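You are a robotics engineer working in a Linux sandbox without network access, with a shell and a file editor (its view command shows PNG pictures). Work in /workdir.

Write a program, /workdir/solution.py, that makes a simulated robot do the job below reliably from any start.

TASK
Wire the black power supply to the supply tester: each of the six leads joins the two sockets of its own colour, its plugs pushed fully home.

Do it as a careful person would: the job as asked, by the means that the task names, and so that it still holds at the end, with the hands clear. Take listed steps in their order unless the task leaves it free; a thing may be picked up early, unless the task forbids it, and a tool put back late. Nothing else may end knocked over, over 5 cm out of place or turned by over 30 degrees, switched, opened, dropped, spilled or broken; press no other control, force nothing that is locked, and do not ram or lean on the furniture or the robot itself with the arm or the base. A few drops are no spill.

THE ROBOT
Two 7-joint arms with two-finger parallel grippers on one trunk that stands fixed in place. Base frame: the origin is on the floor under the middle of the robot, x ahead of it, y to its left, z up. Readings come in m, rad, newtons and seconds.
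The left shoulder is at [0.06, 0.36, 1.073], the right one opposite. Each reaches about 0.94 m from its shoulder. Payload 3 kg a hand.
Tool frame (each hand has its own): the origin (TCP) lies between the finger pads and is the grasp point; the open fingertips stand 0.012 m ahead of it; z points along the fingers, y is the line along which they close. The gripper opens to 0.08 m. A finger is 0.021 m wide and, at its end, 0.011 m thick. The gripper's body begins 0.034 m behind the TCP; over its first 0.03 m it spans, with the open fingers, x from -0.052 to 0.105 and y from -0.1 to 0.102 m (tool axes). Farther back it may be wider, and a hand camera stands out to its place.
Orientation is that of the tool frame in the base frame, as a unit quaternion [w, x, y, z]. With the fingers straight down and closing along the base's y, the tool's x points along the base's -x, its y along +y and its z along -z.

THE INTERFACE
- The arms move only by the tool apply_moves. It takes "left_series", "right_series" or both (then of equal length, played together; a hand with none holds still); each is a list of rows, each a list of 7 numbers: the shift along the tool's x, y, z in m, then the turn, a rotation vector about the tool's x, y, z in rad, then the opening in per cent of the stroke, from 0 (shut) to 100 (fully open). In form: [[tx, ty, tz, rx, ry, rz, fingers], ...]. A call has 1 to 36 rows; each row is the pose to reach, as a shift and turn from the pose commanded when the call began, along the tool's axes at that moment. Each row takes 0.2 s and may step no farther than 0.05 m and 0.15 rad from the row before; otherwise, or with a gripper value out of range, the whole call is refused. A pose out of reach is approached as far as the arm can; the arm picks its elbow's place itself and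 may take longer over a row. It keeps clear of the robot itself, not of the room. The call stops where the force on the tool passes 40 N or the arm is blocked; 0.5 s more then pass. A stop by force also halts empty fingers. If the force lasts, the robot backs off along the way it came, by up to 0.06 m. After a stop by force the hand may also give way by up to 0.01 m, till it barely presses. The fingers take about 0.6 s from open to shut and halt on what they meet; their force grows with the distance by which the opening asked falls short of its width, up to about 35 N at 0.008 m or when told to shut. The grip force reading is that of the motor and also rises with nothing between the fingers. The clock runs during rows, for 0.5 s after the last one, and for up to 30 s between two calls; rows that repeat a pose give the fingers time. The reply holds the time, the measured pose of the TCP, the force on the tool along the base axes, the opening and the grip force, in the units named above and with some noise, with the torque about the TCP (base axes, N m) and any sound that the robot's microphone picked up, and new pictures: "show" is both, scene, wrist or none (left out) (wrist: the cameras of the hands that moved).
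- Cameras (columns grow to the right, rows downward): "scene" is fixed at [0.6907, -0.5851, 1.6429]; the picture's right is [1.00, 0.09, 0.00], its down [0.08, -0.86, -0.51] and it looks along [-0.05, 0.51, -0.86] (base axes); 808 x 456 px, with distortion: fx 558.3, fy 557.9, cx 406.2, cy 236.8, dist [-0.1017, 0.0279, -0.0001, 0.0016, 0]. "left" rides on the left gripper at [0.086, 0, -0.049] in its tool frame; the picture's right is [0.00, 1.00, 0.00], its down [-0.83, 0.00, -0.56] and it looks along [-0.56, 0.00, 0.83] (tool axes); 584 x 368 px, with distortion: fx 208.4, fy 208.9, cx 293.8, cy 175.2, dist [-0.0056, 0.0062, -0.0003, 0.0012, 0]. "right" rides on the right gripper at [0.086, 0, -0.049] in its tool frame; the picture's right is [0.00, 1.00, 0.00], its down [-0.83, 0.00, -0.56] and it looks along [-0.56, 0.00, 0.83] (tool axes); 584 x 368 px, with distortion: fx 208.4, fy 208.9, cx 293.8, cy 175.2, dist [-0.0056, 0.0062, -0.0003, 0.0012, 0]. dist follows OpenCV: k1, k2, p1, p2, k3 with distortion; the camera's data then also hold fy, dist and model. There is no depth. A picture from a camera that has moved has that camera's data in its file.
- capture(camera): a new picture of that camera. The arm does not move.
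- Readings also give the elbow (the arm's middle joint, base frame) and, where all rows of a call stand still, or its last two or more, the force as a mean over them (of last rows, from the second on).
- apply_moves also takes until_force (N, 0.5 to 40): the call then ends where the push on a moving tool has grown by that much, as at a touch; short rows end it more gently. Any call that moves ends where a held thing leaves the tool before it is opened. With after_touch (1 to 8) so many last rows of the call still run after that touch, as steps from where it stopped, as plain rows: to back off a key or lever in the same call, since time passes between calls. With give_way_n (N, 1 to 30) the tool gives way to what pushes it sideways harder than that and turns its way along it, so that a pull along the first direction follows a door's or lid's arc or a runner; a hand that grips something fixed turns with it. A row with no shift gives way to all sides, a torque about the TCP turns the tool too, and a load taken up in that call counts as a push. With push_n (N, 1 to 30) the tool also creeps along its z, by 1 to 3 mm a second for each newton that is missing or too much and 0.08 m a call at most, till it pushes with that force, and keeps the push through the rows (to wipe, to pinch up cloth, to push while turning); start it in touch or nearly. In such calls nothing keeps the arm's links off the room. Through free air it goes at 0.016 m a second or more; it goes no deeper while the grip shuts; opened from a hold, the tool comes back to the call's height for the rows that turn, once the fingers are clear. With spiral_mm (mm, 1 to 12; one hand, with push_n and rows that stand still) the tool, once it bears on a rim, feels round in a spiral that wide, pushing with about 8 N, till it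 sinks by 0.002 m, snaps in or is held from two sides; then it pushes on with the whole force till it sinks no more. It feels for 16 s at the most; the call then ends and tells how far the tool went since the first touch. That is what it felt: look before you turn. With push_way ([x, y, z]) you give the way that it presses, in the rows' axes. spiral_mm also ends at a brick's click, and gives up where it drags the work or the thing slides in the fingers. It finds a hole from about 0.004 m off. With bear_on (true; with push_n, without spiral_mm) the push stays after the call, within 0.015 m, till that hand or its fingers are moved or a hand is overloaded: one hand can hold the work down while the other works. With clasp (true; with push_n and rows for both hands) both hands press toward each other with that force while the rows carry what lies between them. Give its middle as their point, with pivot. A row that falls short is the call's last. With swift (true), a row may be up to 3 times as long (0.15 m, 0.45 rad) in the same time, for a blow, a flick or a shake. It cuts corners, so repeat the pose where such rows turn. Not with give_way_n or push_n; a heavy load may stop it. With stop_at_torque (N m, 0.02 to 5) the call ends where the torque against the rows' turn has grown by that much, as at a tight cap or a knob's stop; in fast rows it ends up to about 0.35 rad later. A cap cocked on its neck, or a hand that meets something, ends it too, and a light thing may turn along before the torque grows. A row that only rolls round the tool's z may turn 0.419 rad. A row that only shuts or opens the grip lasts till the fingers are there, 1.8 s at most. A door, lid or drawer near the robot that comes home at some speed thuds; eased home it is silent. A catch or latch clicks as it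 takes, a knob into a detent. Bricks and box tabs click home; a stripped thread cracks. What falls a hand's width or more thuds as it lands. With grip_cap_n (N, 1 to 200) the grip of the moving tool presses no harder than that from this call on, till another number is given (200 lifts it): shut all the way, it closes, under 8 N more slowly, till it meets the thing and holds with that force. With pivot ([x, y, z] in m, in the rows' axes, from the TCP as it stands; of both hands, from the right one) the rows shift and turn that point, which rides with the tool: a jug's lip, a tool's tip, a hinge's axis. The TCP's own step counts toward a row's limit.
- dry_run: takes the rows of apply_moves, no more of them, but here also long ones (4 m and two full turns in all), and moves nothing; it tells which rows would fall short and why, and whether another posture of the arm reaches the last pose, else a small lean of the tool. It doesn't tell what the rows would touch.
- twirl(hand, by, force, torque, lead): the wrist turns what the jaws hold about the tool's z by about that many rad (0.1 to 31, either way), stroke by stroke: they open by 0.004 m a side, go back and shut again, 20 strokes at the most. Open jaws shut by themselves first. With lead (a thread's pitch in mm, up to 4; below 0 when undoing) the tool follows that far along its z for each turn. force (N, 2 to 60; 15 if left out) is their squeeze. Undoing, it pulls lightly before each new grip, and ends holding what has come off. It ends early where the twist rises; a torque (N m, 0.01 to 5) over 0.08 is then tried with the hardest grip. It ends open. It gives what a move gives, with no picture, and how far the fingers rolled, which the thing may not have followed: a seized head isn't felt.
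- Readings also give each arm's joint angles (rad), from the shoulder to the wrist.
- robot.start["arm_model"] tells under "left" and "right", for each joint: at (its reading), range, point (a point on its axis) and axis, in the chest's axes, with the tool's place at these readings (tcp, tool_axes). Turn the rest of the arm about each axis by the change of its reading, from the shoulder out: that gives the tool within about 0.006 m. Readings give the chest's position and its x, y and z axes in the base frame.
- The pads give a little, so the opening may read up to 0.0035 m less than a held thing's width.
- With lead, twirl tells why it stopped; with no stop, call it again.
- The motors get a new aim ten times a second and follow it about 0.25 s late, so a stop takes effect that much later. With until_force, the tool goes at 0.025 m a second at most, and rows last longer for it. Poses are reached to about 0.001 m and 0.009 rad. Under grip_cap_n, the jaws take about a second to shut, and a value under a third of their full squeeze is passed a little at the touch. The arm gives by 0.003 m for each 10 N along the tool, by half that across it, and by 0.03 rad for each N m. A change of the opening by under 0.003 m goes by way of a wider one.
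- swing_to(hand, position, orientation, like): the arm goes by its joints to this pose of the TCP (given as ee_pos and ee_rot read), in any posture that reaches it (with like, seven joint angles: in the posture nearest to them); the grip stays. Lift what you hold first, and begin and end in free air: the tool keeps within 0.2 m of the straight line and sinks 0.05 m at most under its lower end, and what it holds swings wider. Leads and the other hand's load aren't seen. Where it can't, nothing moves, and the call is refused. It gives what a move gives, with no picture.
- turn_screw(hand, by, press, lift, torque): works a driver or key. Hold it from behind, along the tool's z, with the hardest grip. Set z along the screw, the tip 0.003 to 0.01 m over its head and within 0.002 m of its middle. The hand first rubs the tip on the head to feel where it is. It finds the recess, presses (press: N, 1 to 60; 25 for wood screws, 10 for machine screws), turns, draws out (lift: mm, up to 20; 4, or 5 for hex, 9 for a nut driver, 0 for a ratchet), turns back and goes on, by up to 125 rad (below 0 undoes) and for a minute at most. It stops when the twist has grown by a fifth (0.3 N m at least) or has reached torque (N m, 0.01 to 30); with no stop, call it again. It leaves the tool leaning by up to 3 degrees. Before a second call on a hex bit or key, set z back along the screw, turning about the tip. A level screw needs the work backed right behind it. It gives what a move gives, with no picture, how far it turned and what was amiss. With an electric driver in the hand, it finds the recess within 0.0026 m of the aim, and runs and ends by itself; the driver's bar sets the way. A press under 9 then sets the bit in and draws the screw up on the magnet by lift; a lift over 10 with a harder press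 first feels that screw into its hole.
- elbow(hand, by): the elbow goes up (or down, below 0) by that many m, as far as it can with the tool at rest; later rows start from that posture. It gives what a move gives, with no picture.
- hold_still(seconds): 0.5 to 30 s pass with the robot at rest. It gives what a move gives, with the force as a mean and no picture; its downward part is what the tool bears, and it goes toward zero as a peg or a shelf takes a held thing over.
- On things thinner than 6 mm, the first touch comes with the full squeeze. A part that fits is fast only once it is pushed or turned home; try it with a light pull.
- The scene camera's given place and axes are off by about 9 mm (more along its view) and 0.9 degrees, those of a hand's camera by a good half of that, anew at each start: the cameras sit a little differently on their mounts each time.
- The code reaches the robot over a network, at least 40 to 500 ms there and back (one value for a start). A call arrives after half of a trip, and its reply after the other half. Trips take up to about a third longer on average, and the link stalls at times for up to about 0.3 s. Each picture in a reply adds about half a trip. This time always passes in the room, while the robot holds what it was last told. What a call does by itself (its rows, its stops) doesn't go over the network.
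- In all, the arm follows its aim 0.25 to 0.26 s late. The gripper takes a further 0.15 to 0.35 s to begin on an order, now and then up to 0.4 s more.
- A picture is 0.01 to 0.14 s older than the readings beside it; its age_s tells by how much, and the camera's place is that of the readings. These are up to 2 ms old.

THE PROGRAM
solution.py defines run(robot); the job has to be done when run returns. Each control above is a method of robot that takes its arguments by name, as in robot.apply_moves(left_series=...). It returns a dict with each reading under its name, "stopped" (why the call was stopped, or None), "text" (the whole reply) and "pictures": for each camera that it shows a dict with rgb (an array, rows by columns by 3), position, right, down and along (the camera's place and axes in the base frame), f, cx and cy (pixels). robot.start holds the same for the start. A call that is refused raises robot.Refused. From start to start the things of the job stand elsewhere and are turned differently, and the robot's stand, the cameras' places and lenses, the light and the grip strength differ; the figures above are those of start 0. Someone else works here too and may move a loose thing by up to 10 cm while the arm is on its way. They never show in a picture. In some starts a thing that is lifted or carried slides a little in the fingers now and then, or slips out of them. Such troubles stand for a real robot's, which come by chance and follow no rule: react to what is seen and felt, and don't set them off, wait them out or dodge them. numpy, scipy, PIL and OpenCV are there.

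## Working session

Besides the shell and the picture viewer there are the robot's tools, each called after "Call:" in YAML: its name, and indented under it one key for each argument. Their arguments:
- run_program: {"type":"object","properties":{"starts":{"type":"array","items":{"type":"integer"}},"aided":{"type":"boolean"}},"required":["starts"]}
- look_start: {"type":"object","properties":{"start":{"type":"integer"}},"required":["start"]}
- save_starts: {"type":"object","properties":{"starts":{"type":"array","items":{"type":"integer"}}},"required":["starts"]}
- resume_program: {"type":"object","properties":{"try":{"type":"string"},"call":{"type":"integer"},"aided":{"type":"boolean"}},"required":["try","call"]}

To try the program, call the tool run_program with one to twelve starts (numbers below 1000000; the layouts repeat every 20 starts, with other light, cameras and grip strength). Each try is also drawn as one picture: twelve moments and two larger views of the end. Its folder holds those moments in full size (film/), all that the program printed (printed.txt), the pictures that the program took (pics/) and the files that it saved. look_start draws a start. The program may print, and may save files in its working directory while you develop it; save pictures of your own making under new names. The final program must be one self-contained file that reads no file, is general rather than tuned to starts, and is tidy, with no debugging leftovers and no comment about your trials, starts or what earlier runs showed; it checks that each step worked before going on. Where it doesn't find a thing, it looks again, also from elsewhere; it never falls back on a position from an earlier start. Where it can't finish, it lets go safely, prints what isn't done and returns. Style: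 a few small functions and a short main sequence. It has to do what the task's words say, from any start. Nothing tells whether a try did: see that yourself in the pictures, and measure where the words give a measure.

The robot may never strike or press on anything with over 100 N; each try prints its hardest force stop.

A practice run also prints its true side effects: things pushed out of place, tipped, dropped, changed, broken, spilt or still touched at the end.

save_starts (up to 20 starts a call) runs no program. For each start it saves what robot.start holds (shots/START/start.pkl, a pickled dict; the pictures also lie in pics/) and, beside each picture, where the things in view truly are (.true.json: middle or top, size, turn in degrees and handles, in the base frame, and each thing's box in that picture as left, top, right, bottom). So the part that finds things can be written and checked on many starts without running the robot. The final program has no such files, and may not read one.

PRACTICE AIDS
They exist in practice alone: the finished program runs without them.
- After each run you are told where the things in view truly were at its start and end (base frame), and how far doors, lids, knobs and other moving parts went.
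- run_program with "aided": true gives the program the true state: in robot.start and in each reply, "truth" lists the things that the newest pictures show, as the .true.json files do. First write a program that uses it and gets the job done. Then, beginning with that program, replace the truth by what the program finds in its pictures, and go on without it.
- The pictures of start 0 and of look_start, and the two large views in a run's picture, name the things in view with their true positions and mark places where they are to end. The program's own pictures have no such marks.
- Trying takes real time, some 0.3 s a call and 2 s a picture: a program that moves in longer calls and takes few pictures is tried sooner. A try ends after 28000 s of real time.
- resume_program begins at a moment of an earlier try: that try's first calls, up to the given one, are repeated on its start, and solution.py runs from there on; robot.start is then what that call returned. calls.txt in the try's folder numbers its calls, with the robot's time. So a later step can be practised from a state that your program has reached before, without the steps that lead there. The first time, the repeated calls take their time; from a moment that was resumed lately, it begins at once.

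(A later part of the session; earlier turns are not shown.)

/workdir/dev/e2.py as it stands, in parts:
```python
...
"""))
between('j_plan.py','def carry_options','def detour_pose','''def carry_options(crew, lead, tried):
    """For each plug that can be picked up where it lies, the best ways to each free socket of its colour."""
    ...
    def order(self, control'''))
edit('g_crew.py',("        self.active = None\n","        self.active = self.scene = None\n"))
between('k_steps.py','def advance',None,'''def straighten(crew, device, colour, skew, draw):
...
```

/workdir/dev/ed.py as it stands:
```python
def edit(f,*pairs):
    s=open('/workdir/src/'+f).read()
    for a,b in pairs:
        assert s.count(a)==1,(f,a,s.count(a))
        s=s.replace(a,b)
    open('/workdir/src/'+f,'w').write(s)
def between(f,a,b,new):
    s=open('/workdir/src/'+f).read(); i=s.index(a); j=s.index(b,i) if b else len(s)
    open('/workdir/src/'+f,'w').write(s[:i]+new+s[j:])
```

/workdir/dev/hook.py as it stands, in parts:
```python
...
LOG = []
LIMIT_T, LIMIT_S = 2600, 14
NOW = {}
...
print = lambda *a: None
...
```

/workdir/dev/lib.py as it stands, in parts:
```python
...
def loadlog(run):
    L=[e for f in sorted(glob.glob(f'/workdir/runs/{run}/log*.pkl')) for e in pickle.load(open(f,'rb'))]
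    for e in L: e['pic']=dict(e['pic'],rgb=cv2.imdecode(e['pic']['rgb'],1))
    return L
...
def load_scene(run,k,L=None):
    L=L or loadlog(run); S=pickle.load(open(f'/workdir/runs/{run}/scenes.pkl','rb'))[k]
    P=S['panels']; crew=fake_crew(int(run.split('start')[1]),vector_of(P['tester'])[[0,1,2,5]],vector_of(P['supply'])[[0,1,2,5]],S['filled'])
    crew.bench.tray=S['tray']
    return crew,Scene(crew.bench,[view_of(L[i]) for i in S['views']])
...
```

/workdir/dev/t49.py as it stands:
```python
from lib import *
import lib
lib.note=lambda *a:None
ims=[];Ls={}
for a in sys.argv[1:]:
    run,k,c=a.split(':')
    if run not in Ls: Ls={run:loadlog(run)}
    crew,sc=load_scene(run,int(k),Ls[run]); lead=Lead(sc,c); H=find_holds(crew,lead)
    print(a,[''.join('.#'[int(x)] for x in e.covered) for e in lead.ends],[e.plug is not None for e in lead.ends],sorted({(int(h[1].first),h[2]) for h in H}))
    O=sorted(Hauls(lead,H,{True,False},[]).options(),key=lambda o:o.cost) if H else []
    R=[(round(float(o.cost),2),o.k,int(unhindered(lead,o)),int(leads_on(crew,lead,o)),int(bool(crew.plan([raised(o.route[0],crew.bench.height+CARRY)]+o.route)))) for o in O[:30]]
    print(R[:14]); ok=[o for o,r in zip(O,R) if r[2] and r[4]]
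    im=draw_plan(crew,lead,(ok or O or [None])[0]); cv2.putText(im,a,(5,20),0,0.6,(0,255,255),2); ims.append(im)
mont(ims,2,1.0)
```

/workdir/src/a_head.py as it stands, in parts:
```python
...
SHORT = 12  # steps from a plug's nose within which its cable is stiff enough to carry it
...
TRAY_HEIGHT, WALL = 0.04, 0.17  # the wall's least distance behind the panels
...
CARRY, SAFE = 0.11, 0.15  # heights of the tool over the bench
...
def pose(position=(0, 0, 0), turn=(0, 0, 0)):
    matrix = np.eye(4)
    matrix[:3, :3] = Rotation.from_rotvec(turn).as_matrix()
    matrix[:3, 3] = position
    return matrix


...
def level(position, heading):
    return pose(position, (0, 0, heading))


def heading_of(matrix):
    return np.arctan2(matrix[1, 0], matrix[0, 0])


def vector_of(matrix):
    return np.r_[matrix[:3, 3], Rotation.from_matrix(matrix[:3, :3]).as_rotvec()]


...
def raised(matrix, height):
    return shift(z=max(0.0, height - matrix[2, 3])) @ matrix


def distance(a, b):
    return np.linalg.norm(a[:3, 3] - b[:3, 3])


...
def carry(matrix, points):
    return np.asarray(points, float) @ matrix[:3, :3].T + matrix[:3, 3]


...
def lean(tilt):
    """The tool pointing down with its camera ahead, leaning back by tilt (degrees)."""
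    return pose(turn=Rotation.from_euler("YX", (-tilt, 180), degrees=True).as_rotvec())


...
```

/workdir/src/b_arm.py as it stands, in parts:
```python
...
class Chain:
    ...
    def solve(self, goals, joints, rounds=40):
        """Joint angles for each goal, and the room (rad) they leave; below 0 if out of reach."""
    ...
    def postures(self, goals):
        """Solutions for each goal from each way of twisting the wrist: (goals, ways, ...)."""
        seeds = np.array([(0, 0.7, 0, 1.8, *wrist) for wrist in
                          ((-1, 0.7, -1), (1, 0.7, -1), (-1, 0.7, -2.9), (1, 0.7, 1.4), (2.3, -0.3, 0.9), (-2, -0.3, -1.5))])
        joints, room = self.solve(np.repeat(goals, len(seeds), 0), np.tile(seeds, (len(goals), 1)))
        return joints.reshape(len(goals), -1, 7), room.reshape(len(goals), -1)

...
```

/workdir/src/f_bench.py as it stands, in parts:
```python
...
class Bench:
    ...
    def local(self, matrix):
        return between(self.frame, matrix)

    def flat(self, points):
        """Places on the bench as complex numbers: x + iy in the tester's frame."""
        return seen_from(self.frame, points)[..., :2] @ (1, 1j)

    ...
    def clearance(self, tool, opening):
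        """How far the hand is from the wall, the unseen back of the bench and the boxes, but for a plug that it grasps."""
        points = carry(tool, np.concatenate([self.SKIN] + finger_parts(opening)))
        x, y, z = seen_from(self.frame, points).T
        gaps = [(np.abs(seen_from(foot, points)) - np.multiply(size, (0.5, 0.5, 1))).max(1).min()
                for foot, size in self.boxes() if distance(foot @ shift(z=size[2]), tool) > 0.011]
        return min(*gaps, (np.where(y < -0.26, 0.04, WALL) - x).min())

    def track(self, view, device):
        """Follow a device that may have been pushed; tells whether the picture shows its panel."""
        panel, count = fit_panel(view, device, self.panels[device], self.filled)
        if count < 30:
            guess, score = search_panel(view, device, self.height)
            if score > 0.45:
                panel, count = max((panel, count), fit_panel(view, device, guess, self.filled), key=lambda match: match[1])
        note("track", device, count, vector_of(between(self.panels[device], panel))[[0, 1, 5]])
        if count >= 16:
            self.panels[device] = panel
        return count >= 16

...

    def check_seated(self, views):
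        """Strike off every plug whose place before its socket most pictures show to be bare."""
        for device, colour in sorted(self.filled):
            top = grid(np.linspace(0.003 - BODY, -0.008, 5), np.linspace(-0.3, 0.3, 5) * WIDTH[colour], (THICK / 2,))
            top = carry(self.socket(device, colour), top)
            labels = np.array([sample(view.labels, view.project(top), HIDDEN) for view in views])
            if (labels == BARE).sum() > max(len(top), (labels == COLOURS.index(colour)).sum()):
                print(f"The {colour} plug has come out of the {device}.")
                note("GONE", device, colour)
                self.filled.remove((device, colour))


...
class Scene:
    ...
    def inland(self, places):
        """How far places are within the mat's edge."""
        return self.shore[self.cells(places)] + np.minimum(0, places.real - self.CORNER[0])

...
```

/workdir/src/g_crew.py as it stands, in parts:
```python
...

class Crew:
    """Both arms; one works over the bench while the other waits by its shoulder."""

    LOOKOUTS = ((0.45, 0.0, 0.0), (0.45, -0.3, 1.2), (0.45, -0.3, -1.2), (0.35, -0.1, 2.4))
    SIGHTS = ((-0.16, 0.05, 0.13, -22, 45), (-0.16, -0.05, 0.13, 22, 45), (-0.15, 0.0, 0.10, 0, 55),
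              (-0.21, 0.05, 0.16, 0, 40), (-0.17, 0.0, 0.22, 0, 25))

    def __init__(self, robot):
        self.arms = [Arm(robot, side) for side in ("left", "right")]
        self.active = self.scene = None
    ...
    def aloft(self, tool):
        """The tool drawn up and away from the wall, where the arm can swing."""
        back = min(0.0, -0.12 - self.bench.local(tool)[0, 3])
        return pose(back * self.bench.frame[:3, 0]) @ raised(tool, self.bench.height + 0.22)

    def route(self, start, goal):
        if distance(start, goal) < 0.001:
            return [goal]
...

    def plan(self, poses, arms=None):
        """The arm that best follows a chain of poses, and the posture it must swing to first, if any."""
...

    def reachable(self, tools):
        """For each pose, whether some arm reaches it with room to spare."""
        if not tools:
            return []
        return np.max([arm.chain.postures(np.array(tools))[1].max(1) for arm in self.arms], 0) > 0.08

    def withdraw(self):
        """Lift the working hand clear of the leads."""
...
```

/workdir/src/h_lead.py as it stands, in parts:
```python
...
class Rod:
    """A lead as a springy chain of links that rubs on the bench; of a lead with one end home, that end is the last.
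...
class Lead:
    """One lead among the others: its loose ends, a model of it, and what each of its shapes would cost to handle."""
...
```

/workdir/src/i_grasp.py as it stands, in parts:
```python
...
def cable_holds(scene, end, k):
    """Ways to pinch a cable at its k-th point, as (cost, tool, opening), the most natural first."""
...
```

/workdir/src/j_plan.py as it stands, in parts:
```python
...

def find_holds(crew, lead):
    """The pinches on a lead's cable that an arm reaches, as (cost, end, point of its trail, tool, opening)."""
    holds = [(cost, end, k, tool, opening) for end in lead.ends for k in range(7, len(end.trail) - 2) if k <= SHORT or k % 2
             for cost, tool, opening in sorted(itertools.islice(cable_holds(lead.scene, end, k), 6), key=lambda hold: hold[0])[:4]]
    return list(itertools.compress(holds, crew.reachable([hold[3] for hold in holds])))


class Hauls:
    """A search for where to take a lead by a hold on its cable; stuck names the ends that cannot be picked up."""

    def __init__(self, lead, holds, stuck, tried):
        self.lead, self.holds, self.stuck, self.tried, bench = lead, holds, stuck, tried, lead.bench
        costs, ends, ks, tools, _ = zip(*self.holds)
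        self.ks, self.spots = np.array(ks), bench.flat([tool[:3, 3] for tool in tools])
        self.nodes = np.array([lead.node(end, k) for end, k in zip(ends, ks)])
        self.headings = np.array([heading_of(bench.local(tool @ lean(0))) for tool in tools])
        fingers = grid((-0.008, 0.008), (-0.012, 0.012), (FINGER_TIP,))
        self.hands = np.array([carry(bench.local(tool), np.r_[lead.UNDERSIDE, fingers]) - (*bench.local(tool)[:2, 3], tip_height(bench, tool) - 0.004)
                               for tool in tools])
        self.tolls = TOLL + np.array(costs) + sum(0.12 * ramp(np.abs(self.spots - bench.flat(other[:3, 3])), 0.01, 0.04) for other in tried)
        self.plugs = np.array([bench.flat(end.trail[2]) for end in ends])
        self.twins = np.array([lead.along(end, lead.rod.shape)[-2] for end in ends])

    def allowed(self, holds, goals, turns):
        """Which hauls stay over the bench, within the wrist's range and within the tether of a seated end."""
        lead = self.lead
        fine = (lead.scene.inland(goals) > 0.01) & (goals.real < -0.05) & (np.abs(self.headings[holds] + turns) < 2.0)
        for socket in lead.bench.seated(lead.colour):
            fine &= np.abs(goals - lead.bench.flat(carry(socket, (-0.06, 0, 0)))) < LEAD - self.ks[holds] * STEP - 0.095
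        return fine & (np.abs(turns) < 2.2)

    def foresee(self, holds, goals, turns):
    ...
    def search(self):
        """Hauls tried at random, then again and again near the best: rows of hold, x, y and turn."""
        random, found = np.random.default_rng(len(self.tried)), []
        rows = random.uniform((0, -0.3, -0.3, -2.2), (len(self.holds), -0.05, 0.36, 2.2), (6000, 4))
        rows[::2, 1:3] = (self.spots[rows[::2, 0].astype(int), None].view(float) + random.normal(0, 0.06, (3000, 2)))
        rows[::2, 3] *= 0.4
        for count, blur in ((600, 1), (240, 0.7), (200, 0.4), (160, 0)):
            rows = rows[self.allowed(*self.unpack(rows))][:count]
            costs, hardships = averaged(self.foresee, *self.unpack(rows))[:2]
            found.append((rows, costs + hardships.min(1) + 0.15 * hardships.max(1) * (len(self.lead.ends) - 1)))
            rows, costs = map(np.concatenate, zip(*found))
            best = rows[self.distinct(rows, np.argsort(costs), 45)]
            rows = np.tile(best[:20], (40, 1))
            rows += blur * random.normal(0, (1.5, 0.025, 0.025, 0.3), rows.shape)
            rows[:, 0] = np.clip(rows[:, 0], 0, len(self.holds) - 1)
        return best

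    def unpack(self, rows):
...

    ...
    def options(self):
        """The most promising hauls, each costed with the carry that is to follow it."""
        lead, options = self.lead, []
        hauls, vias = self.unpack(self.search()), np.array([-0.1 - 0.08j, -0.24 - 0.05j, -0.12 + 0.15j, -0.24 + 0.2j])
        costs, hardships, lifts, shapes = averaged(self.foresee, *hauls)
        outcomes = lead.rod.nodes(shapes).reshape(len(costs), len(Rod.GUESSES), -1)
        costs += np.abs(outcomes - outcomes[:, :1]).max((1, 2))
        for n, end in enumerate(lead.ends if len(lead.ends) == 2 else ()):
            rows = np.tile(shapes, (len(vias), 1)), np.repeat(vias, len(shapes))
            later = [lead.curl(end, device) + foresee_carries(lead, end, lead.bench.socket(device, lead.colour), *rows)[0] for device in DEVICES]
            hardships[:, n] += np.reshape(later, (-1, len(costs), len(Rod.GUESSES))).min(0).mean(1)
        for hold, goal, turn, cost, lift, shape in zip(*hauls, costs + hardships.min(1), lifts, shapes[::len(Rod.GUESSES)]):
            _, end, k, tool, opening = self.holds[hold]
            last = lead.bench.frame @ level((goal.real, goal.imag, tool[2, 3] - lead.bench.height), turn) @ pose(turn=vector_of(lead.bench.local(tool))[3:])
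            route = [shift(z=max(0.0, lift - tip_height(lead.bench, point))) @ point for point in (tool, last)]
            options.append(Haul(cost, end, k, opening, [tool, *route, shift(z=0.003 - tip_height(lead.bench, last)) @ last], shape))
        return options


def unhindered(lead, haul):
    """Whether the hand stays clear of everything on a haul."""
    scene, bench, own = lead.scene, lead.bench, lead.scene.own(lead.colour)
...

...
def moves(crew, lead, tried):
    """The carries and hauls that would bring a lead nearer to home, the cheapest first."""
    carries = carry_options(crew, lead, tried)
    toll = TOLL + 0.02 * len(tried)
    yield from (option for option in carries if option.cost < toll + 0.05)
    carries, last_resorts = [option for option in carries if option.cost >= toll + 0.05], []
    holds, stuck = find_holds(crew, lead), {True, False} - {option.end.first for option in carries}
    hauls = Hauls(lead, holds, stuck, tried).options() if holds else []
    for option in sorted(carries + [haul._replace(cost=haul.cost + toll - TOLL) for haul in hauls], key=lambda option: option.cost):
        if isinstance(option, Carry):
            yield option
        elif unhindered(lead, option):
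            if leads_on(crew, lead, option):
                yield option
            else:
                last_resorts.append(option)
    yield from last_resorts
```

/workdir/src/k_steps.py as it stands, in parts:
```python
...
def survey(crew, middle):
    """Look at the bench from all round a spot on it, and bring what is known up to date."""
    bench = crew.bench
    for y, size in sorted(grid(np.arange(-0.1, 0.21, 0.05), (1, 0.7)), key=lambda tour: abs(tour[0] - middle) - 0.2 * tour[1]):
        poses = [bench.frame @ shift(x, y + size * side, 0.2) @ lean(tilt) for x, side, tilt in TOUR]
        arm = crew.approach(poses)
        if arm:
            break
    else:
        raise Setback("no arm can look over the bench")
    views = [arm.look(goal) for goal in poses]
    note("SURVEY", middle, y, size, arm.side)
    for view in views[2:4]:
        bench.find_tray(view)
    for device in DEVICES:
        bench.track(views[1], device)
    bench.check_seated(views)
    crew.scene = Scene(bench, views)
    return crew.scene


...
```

View /workdir/shots/19/pics/000_scene.png

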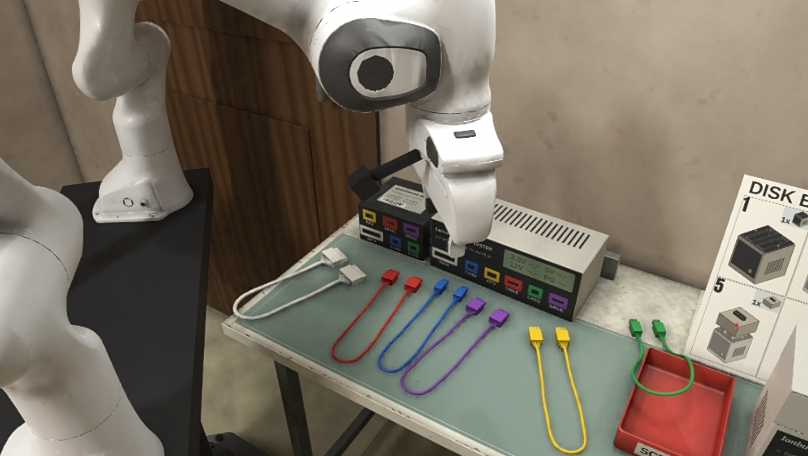

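```bash
cd /workdir; cp -r src src_020; cd dev; python3 - <<'E'
from ed import *
edit('/workdir/src/f_bench.py',
('''        """How far the hand is from the wall, the unseen back of the bench and the boxes, but for a plug that it grasps."""''',
 '''        """How far the hand is from the wall, what stands behind and beyond the tray, and the boxes, but for a plug it grasps."""'''),
('''        return min(*gaps, (np.where(y < -0.26, 0.04, WALL) - x).min())''',
 '''        right = self.local(self.tray[0][0])[1, 3] - 0.085 if self.tray else -0.39
        return min(*gaps, (np.where(y < -0.26, 0.04, WALL) - x).min(), y.min() - right)'''),
('''            if score > 0.45:
                panel, count''','''            if score > 0.45 and self.may_stand(device, guess):
                panel, count'''),
('''    def track(self, view, device):''','''    def may_stand(self, device, panel):
        """Whether a push could have taken a device to a place."""
        others = [other for name, other in self.panels.items() if name != device]
        near = distance(panel, self.panels[device]) < 0.12 and abs(heading_of(between(self.panels[device], panel))) < 0.6
        return near and all(distance(panel, other) > 0.2 for other in others)

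    def track(self, view, device):'''),
('''    def check_seated(self, views):
        """Strike off every plug whose place before its socket most pictures show to be bare."""
        for device, colour in sorted(self.filled):
''','''    def check_seated(self, views, device):
        """Strike off every plug of a device whose place before its socket most pictures show to be bare."""
        for colour in (colour for colour in COLOURS if (device, colour) in self.filled):
'''))
edit('/workdir/src/k_steps.py',
('''        bench.track(views[1], device)
    bench.check_seated(views)
''','''        if any(bench.track(view, device) for view in views[1:3]):
            bench.check_seated(views, device)
'''))
E
cat > t50.py <<'E'
from lib import *
import lib
lib.note=lambda *a:None
Ls={}
for a in sys.argv[1:]:
    run,k,c=a.split(':')
    if run not in Ls: Ls={run:loadlog(run)}
    crew,sc=load_scene(run,int(k),Ls[run]); lead=Lead(sc,c); t=time.time(); H=find_holds(crew,lead); t1=time.time()
    O=sorted(Hauls(lead,H,{True,False},[]).options(),key=lambda o:o.cost) if H else []
    print(a,len(H),'t',round(t1-t,1),round(time.time()-t1,1), 'shoulder',[crew.bench.flat(x.chain.points[0]).round(2) for x in crew.arms])
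    for o in O[:8]:
        top=raised(o.route[0],crew.bench.height+CARRY)
        P=np.array([crew.aloft(top),top]+o.route)
        print(' ',round(o.cost,2),o.k,[vector_of(crew.bench.local(p@lean(0)))[[0,1,5]].round(2).tolist() for p in (o.route[0],o.route[-1])],[x.chain.postures(P)[1].max(1).round(2).tolist() for x in crew.arms],int(unhindered(lead,o)),bool(crew.plan([top]+o.route)))
E
python3 t50.py 020_start36:20:purple 020_start36:24:purple 020_start36:29:purple
```

```text
020_start36:20:purple 21 t 1.6 9.2 shoulder [np.complex128(-0.04+0.65j), np.complex128(-0.76+0.64j)]
  0.28 19 [[-0.19, 0.12, 1.14], [-0.22, -0.14, 1.39]] [[1.09, 1.05, 0.87, 0.9, -1.0, -1.0], [-1.0, -1.0, -1.0, -1.0, -1.0, -1.0]] 1 False
  0.29 21 [[-0.2, 0.1, -1.67], [-0.23, -0.17, -1.66]] [[0.57, 0.69, 0.46, 0.48, 0.51, 0.49], [0.91, 0.83, 0.63, 0.66, -1.0, -1.0]] 1 True
  0.29 21 [[-0.2, 0.1, -1.67], [-0.23, -0.15, -1.81]] [[0.57, 0.69, 0.46, 0.48, 0.55, 0.52], [0.91, 0.83, 0.63, 0.66, -1.0, -1.0]] 1 True
  0.3 19 [[-0.19, 0.11, 0.31], [-0.23, -0.2, 0.68]] [[0.97, 0.93, 0.98, 0.97, -1.0, -1.0], [0.26, 0.33, 0.35, 0.35, -1.0, -1.0]] 1 False
  0.31 19 [[-0.19, 0.11, 0.31], [-0.23, -0.17, 0.4]] [[0.97, 0.93, 0.98, 0.97, -1.0, -1.0], [0.26, 0.33, 0.35, 0.35, -1.0, -1.0]] 1 False
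  0.31 19 [[-0.19, 0.11, 0.31], [-0.22, -0.15, 0.63]] [[0.97, 0.93, 0.98, 0.97, -1.0, -1.0], [0.26, 0.33, 0.35, 0.35, -1.0, -1.0]] 1 False
  0.31 19 [[-0.19, 0.11, 0.31], [-0.22, -0.2, 0.71]] [[0.97, 0.93, 0.98, 0.97, -1.0, -1.0], [0.26, 0.33, 0.35, 0.35, -1.0, -1.0]] 1 False
  0.31 19 [[-0.19, 0.11, 0.31], [-0.23, -0.16, 0.25]] [[0.97, 0.93, 0.98, 0.97, -1.0, -1.0], [0.26, 0.33, 0.35, 0.35, -1.0, -1.0]] 1 False
020_start36:24:purple 63 t 2.8 9.5 shoulder [np.complex128(-0.04+0.65j), np.complex128(-0.76+0.64j)]
  0.27 21 [[-0.19, 0.06, 0.51], [-0.24, -0.18, 0.79]] [[1.05, 1.01, 1.05, 1.05, -1.0, -1.0], [-1.0, -1.0, -1.0, -1.0, -1.0, -1.0]] 1 False
  0.29 21 [[-0.19, 0.06, 0.51], [-0.25, -0.15, 0.68]] [[1.05, 1.01, 1.05, 1.05, -1.0, -1.0], [-1.0, -1.0, -1.0, -1.0, -1.0, -1.0]] 1 False
  0.3 23 [[-0.2, 0.06, 0.48], [-0.26, -0.17, 0.48]] [[0.97, 0.97, 0.8, 0.81, -1.0, -1.0], [0.44, 0.43, 0.27, 0.28, -1.0, -1.0]] 1 False
  0.3 25 [[-0.22, 0.05, 0.46], [-0.27, -0.19, 0.28]] [[1.1, 1.05, 0.88, 0.9, -1.0, -1.0], [0.43, 0.46, 0.32, 0.34, -1.0, -1.0]] 1 False
  0.3 25 [[-0.22, 0.05, 0.46], [-0.27, -0.2, 0.43]] [[1.26, 1.14, 0.95, 0.97, -1.0, -1.0], [0.32, 0.38, 0.23, 0.26, -1.0, -1.0]] 1 False
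  0.3 21 [[-0.19, 0.06, 0.51], [-0.23, -0.2, 0.61]] [[1.05, 1.01, 1.05, 1.05, -1.0, -1.0], [-1.0, -1.0, -1.0, -1.0, -1.0, -1.0]] 1 False
  0.31 21 [[-0.19, 0.06, 0.51], [-0.22, -0.2, 0.84]] [[1.05, 1.01, 1.05, 1.05, -1.0, -1.0], [-1.0, -1.0, -1.0, -1.0, -1.0, -1.0]] 1 False
  0.31 25 [[-0.22, 0.05, 0.46], [-0.25, -0.19, 0.35]] [[1.1, 1.05, 0.88, 0.9, -1.0, -1.0], [0.43, 0.46, 0.32, 0.34, -1.0, -1.0]] 1 False
020_start36:29:purple 99 t 3.1 9.3 shoulder [np.complex128(-0.04+0.65j), np.complex128(-0.76+0.64j)]
  0.27 23 [[-0.24, 0.03, 0.46], [-0.28, -0.15, 1.62]] [[0.68, 0.73, 0.63, 0.66, -1.0, -1.0], [0.41, 0.4, 0.18, 0.23, -1.0, -1.0]] 1 False
  0.27 25 [[-0.26, 0.02, 0.47], [-0.27, -0.16, 1.82]] [[1.21, 1.09, 0.9, 0.92, -1.0, -1.0], [0.12, 0.27, -0.03, 0.08, -1.0, -1.0]] 1 False
  0.27 25 [[-0.26, 0.02, 0.47], [-0.28, -0.16, 1.7]] [[0.83, 0.89, 0.74, 0.76, -1.0, -1.0], [0.38, 0.42, 0.26, 0.29, -1.0, -1.0]] 1 False
  0.27 23 [[-0.25, 0.02, 0.48], [-0.28, -0.15, 1.67]] [[1.26, 1.12, 0.92, 0.95, -1.0, -1.0], [-1.0, 0.19, -1.0, -1.0, -1.0, -1.0]] 1 False
  0.28 25 [[-0.26, 0.02, 0.47], [-0.27, -0.17, 1.76]] [[1.21, 1.09, 0.9, 0.92, -1.0, -1.0], [0.12, 0.27, -0.03, 0.08, -1.0, -1.0]] 1 False
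  0.28 25 [[-0.26, 0.02, 0.47], [-0.29, -0.17, 1.76]] [[1.21, 1.09, 0.9, 0.92, -1.0, -1.0], [0.12, 0.27, -0.03, 0.08, -1.0, -1.0]] 1 False
  0.29 23 [[-0.24, 0.03, 0.46], [-0.29, -0.15, 1.62]] [[0.68, 0.73, 0.63, 0.66, -1.0, -1.0], [0.41, 0.4, 0.18, 0.23, -1.0, -1.0]] 1 False
  0.32 23 [[-0.23, -0.04, 0.03], [-0.25, -0.2, 0.22]] [[0.62, 0.65, 0.56, 0.58, -1.0, -1.0], [0.21, 0.13, -1.0, -1.0, -1.0, -1.0]] 1 FalseTraceback (most recent call last):
  File "<stdin>", line 2, in <module>
  File "/workdir/dev/ed.py", line 2, in edit
    s=open('/workdir/src/'+f).read()
      ~~~~^^^^^^^^^^^^^^^^^^^
FileNotFoundError: [Errno 2] No such file or directory: '/workdir/src//workdir/src/f_bench.py'
```

```bash
cd /workdir/dev; python3 - <<'E'
from ed import *
edit('f_bench.py',
('''        """How far the hand is from the wall, the unseen back of the bench and the boxes, but for a plug that it grasps."""''',
 '''        """How far the hand is from the wall, what stands behind and beyond the tray, and the boxes, but for a plug it grasps."""'''),
('''        return min(*gaps, (np.where(y < -0.26, 0.04, WALL) - x).min())''',
 '''        right = self.local(self.tray[0][0])[1, 3] - 0.085 if self.tray else -0.39
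        return min(*gaps, (np.where(y < -0.26, 0.04, WALL) - x).min(), y.min() - right)'''),
('''            if score > 0.45:
                panel, count''','''            if score > 0.45 and self.may_stand(device, guess):
                panel, count'''),
('''    def track(self, view, device):''','''    def may_stand(self, device, panel):
        """Whether a push could have taken a device to a place."""
        others = [other for name, other in self.panels.items() if name != device]
        near = distance(panel, self.panels[device]) < 0.12 and abs(heading_of(between(self.panels[device], panel))) < 0.6
        return near and all(distance(panel, other) > 0.2 for other in others)

    def track(self, view, device):'''),
('''    def check_seated(self, views):
        """Strike off every plug whose place before its socket most pictures show to be bare."""
        for device, colour in sorted(self.filled):
''','''    def check_seated(self, views, device):
        """Strike off every plug of a device whose place before its socket most pictures show to be bare."""
        for colour in (colour for colour in COLOURS if (device, colour) in self.filled):
'''))
edit('k_steps.py',
('''        bench.track(views[1], device)
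    bench.check_seated(views)
''','''        if any(bench.track(view, device) for view in views[1:3]):
            bench.check_seated(views, device)
'''))
edit('g_crew.py',
('''    def reachable(self, tools):
        """For each pose, whether some arm reaches it with room to spare."""
        if not tools:
            return []
        return np.max([arm.chain.postures(np.array(tools))[1].max(1) for arm in self.arms], 0) > 0.08

''',''),
('''class Crew:
''','''class Reach:
    """The different postures in which the arms reach each of some poses with room to spare."""

    def __init__(self, arms, poses):
        self.ways = []
        for arm in arms:
            joints, room = arm.chain.postures(poses)
            repeated = np.triu(np.abs(joints[:, :, None] - joints[:, None]).max(3) < 0.4, 1).any(1)
            self.ways += [(arm.chain, *way) for way in zip(joints.swapaxes(0, 1), ((room > 0.08) & ~repeated).T)]
        self.found = np.any([usable for _, _, usable in self.ways], 0)

    def onward(self, starts, goals):
        """Whether an arm can go on from the poses with these numbers to the goals."""
        fine = np.zeros(len(goals), bool)
        for chain, joints, usable in self.ways:
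            rows = np.flatnonzero(usable[starts] & ~fine)
            if len(rows):
                fine[rows] = chain.solve(goals[rows], joints[starts[rows]], 16)[1] > 0.06
        return fine


class Crew:
'''))
edit('j_plan.py',
('''def find_holds(crew, lead):
    """The pinches on a lead's cable that an arm reaches, as (cost, end, point of its trail, tool, opening)."""
    holds = [(cost, end, k, tool, opening) for end in lead.ends for k in range(7, len(end.trail) - 2) if k <= SHORT or k % 2
             for cost, tool, opening in sorted(itertools.islice(cable_holds(lead.scene, end, k), 6), key=lambda hold: hold[0])[:4]]
    return list(itertools.compress(holds, crew.reachable([hold[3] for hold in holds])))
''','''def find_holds(lead):
    """The pinches on a lead's cable, as (cost, end, point of its trail, tool, opening)."""
    return [(cost, end, k, tool, opening) for end in lead.ends for k in range(7, len(end.trail) - 2) if k <= SHORT or k % 2
            for cost, tool, opening in sorted(itertools.islice(cable_holds(lead.scene, end, k), 6), key=lambda hold: hold[0])[:4]]
'''),
('''    def __init__(self, lead, holds, stuck, tried):''','''    def __init__(self, crew, lead, holds, stuck, tried):'''),
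('''        self.ks, self.spots = np.array(ks), bench.flat([tool[:3, 3] for tool in tools])
''','''        self.ks, self.tools = np.array(ks), np.array(tools)
        self.spots, self.reach = bench.flat(self.tools[:, :3, 3]), Reach(crew.arms, self.tools)
'''),
('''        fine = (lead.scene.inland(goals) > 0.01) & (goals.real < -0.05) & (np.abs(self.headings[holds] + turns) < 2.0)
''','''        fine = (lead.scene.inland(goals) > 0.01) & (goals.real < -0.05) & (goals.imag > -0.27) & self.reach.found[holds]
'''),
('''        return fine & (np.abs(turns) < 2.2)
''','''        return fine & (np.abs(turns) < 2.2) & (np.abs(self.headings[holds] + turns) < 2.0)

    def arrivals(self, holds, goals, turns):
        """The tool's poses at the ends of hauls."""
        tools = self.tools[holds]
        tools[:, :3, :3] = Rotation.from_rotvec(np.outer(turns, (0, 0, 1))).as_matrix() @ tools[:, :3, :3]
        tools[:, :2, 3] = carry(self.lead.bench.frame, np.c_[goals.real, goals.imag, 0 * turns])[:, :2]
        return tools
'''),
('''            rows = rows[self.allowed(*self.unpack(rows))][:count]
''','''            rows = rows[self.allowed(*self.unpack(rows))][:3 * count // 2]
            rows = rows[self.reach.onward(rows[:, 0].astype(int), self.arrivals(*self.unpack(rows)))][:count]
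'''),
('''(0, -0.3, -0.3, -2.2)''','''(0, -0.3, -0.27, -2.2)'''),
('''        for hold, goal, turn, cost, lift, shape in zip(*hauls, costs + hardships.min(1), lifts, shapes[::len(Rod.GUESSES)]):
            _, end, k, tool, opening = self.holds[hold]
            last = lead.bench.frame @ level((goal.real, goal.imag, tool[2, 3] - lead.bench.height), turn) @ pose(turn=vector_of(lead.bench.local(tool))[3:])
''','''        for hold, last, cost, lift, shape in zip(hauls[0], self.arrivals(*hauls), costs + hardships.min(1), lifts, shapes[::len(Rod.GUESSES)]):
            _, end, k, tool, opening = self.holds[hold]
'''),
('''    holds, stuck = find_holds(crew, lead), {True, False} - {option.end.first for option in carries}
    hauls = Hauls(lead, holds, stuck, tried).options() if holds else []
''','''    holds, stuck = find_holds(lead), {True, False} - {option.end.first for option in carries}
    search = holds and Hauls(crew, lead, holds, stuck, tried)
    hauls = search.options() if search and search.reach.found.any() else []
'''))
E
sed -i 's/find_holds(crew,lead)/find_holds(lead)/; s/Hauls(lead,H/Hauls(crew,lead,H/' t49.py t50.py; python3 t50.py 020_start36:20:purple 020_start36:24:purple  | cut -c1-200; python3 t49.py 020_start39:11:green 020_start39:12:green 020_start39:21:green 020_start36:29:purple
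```

```text
020_start36:20:purple 21 t 1.1 9.1 shoulder [np.complex128(-0.04+0.65j), np.complex128(-0.76+0.64j)]
  0.86 19 [[-0.18, 0.11, 0.73], [-0.25, -0.09, -0.61]] [[1.18, 1.14, 1.02, 1.04, 0.66, 0.64], [0.5, 0.53, 0.42, 0.44, -1.0, -1.0]] 1 True
  0.86 19 [[-0.18, 0.11, 0.73], [-0.25, -0.09, -0.66]] [[1.18, 1.14, 1.02, 1.04, 0.66, 0.64], [0.5, 0.53, 0.42, 0.44, -1.0, -1.0]] 1 True
  0.88 23 [[-0.23, 0.1, 0.2], [-0.24, -0.14, -0.65]] [[1.05, 1.01, 1.06, 1.05, 0.14, 0.09], [0.25, 0.32, 0.36, 0.36, -1.0, -1.0]] 1 True
  0.88 19 [[-0.18, 0.11, 0.73], [-0.26, -0.1, -0.59]] [[1.18, 1.14, 1.02, 1.04, 0.61, 0.59], [0.5, 0.53, 0.42, 0.44, -1.0, -1.0]] 1 True
  0.88 19 [[-0.18, 0.11, 0.73], [-0.26, -0.11, -0.62]] [[1.18, 1.14, 1.02, 1.04, 0.56, 0.54], [0.5, 0.53, 0.42, 0.44, -1.0, -1.0]] 1 True
  0.88 19 [[-0.19, 0.11, 0.31], [-0.26, -0.09, -1.04]] [[0.97, 0.93, 0.98, 0.97, 0.68, 0.66], [0.26, 0.33, 0.35, 0.35, -1.0, -1.0]] 1 True
  0.89 23 [[-0.22, 0.1, 0.2], [-0.26, -0.13, -0.73]] [[1.26, 1.12, 0.93, 0.96, 0.5, 0.47], [0.55, 0.7, 0.7, 0.72, -1.0, -1.0]] 1 True
  0.9 19 [[-0.18, 0.11, 0.73], [-0.25, -0.1, -0.17]] [[1.18, 1.14, 1.02, 1.04, 0.23, 0.2], [0.5, 0.53, 0.42, 0.44, -1.0, -1.0]] 1 True
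020_start36:24:purple 63 t 2.0 12.7 shoulder [np.complex128(-0.04+0.65j), np.complex128(-0.76+0.64j)]
  0.51 19 [[-0.18, 0.07, 0.53], [-0.26, -0.12, 0.64]] [[1.0, 0.97, 1.01, 1.01, 0.08, -0.02], [-1.0, -1.0, -1.0, -1.0, -1.0, -1.0]] 1 False
  0.6 19 [[-0.18, 0.07, 0.09], [-0.26, -0.1, 0.24]] [[1.0, 0.97, 1.02, 1.02, 0.4, 0.38], [-1.0, -1.0, -1.0, -1.0, -1.0, -1.0]] 1 True
  0.6 19 [[-0.18, 0.07, 0.09], [-0.26, -0.11, 0.11]] [[1.0, 0.97, 1.02, 1.02, 0.3, 0.27], [-1.0, -1.0, -1.0, -1.0, -1.0, -1.0]] 1 True
  0.62 19 [[-0.18, 0.07, 0.53], [-0.29, -0.11, 0.53]] [[1.0, 0.97, 1.01, 1.01, 0.24, 0.22], [-1.0, -1.0, -1.0, -1.0, -1.0, -1.0]] 1 True
  0.62 19 [[-0.18, 0.07, 0.53], [-0.25, -0.09, 0.7]] [[1.0, 0.97, 1.01, 1.01, 0.55, 0.53], [-1.0, -1.0, -1.0, -1.0, -1.0, -1.0]] 1 True
  0.62 19 [[-0.18, 0.07, 0.53], [-0.26, -0.1, 0.67]] [[1.0, 0.97, 1.01, 1.01, 0.48, 0.47], [-1.0, -1.0, -1.0, -1.0, -1.0, -1.0]] 1 True
  0.63 19 [[-0.18, 0.07, 0.53], [-0.29, -0.1, 0.62]] [[1.0, 0.97, 1.01, 1.01, 0.34, 0.32], [-1.0, -1.0, -1.0, -1.0, -1.0, -1.0]] 1 True
  0.67 19 [[-0.18, 0.07, 0.09], [-0.29, -0.11, 0.29]] [[1.0, 0.97, 1.02, 1.02, 0.12, 0.06], [-1.0, -1.0, -1.0, -1.0, -1.0, -1.0]] 1 True
020_start39:11:green ['...........................#######', '.....##......##############..#####'] [False, False] [(0, 27)]
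[(0.6, 27, 1, 1, 1), (0.77, 27, 1, 1, 1), (0.8, 27, 1, 1, 1), (0.83, 27, 1, 1, 1), (0.84, 27, 1, 1, 1), (0.86, 27, 1, 1, 1), (0.88, 27, 1, 1, 1), (0.89, 27, 1, 1, 1), (0.89, 27, 1, 1, 1), (0.9, 27, 1, 1, 1), (0.91, 27, 1, 1, 1), (0.93, 27, 1, 1, 1), (0.94, 27, 1, 1, 1), (0.95, 27, 1, 1, 1)]
020_start39:12:green ['#..........................#......', '.................##########.......'] [True, False] [(0, 29), (0, 31), (1, 29)]
[(1.98, 29, 1, 1, 1), (1.98, 29, 1, 1, 1), (2.04, 29, 1, 1, 1), (2.04, 29, 1, 1, 1), (2.04, 29, 1, 1, 1), (2.05, 29, 1, 1, 1), (2.05, 29, 1, 1, 1), (2.06, 29, 1, 1, 1), (2.06, 29, 1, 1, 1), (2.07, 29, 1, 1, 1), (2.07, 29, 1, 1, 1), (2.08, 29, 1, 1, 1), (2.08, 29, 1, 1, 1), (2.09, 29, 1, 1, 1)]
020_start39:21:green ['####......................########', '............############..########'] [False, False] [(0, 23), (0, 25), (0, 27)]
[(1.02, 25, 1, 1, 1), (1.04, 25, 1, 1, 1), (1.05, 25, 1, 1, 1), (1.07, 23, 1, 1, 0), (1.09, 25, 1, 1, 1), (1.11, 23, 1, 1, 1), (1.16, 23, 1, 1, 1), (1.16, 23, 1, 1, 1), (1.18, 23, 1, 1, 1), (1.19, 23, 1, 1, 1), (1.19, 27, 1, 1, 1), (1.19, 23, 1, 1, 1), (1.21, 25, 1, 1, 1), (1.24, 25, 1, 1, 1)]
020_start36:29:purple ['....##............................', '##....###.###.....................'] [True, True] [(0, 13), (0, 15), (0, 17), (0, 19), (0, 21), (0, 23), (0, 25), (0, 27), (0, 29), (0, 31), (1, 7), (1, 8), (1, 9), (1, 10), (1, 11), (1, 12), (1, 13), (1, 15), (1, 17), (1, 19), (1, 21), (1, 23), (1, 25), (1, 27), (1, 29), (1, 31)]
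[(0.36, 15, 1, 1, 1), (0.36, 15, 1, 1, 1), (0.39, 15, 1, 1, 1), (0.44, 15, 1, 1, 1), (0.46, 15, 1, 1, 1), (0.49, 15, 1, 1, 1), (0.54, 15, 1, 1, 1), (0.58, 15, 1, 1, 1), (0.62, 15, 1, 1, 1), (0.72, 15, 1, 1, 1), (0.82, 15, 1, 1, 1), (0.82, 17, 1, 1, 1), (0.84, 15, 1, 1, 1), (0.84, 12, 1, 1, 1)]
```

View /workdir/v/a.png

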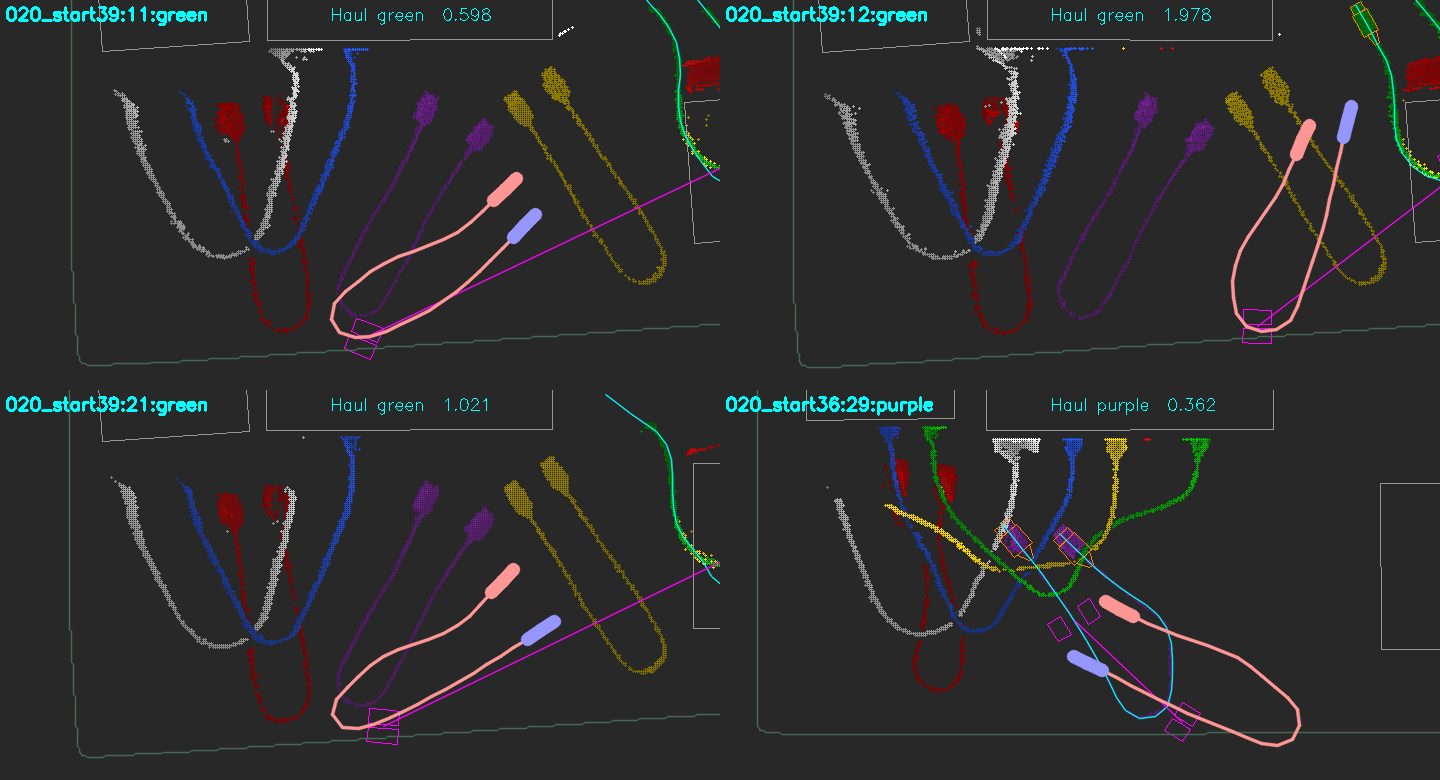

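```bash
cd /workdir/dev; sed -i 's/LIMIT_T, LIMIT_S = 2600, 14/LIMIT_T, LIMIT_S = 3000, 20/' hook.py; ./mk; timeout 500 python3 smoke.py 019_start0:7 2>&1 | tail -8 | cut -c1-200
```

```text
HAUL yellow 17 0.449 [-0.197 -0.045  0.15 ] to [-0.298 -0.216  1.356] lift 0.012
SETBACK the fingers missed the yellow cable 
Trying again: the fingers missed the yellow cable.
SETBACK no good way shows to get at the red lead 
Trying again: no good way shows to get at the red lead.
HAUL red 29 0.987 [-0.241  0.151 -1.308] to [-0.29  -0.1    0.022] lift 0.016
SETBACK the red cable is no longer where it was 
Trying again: the red cable is no longer where it was.
```

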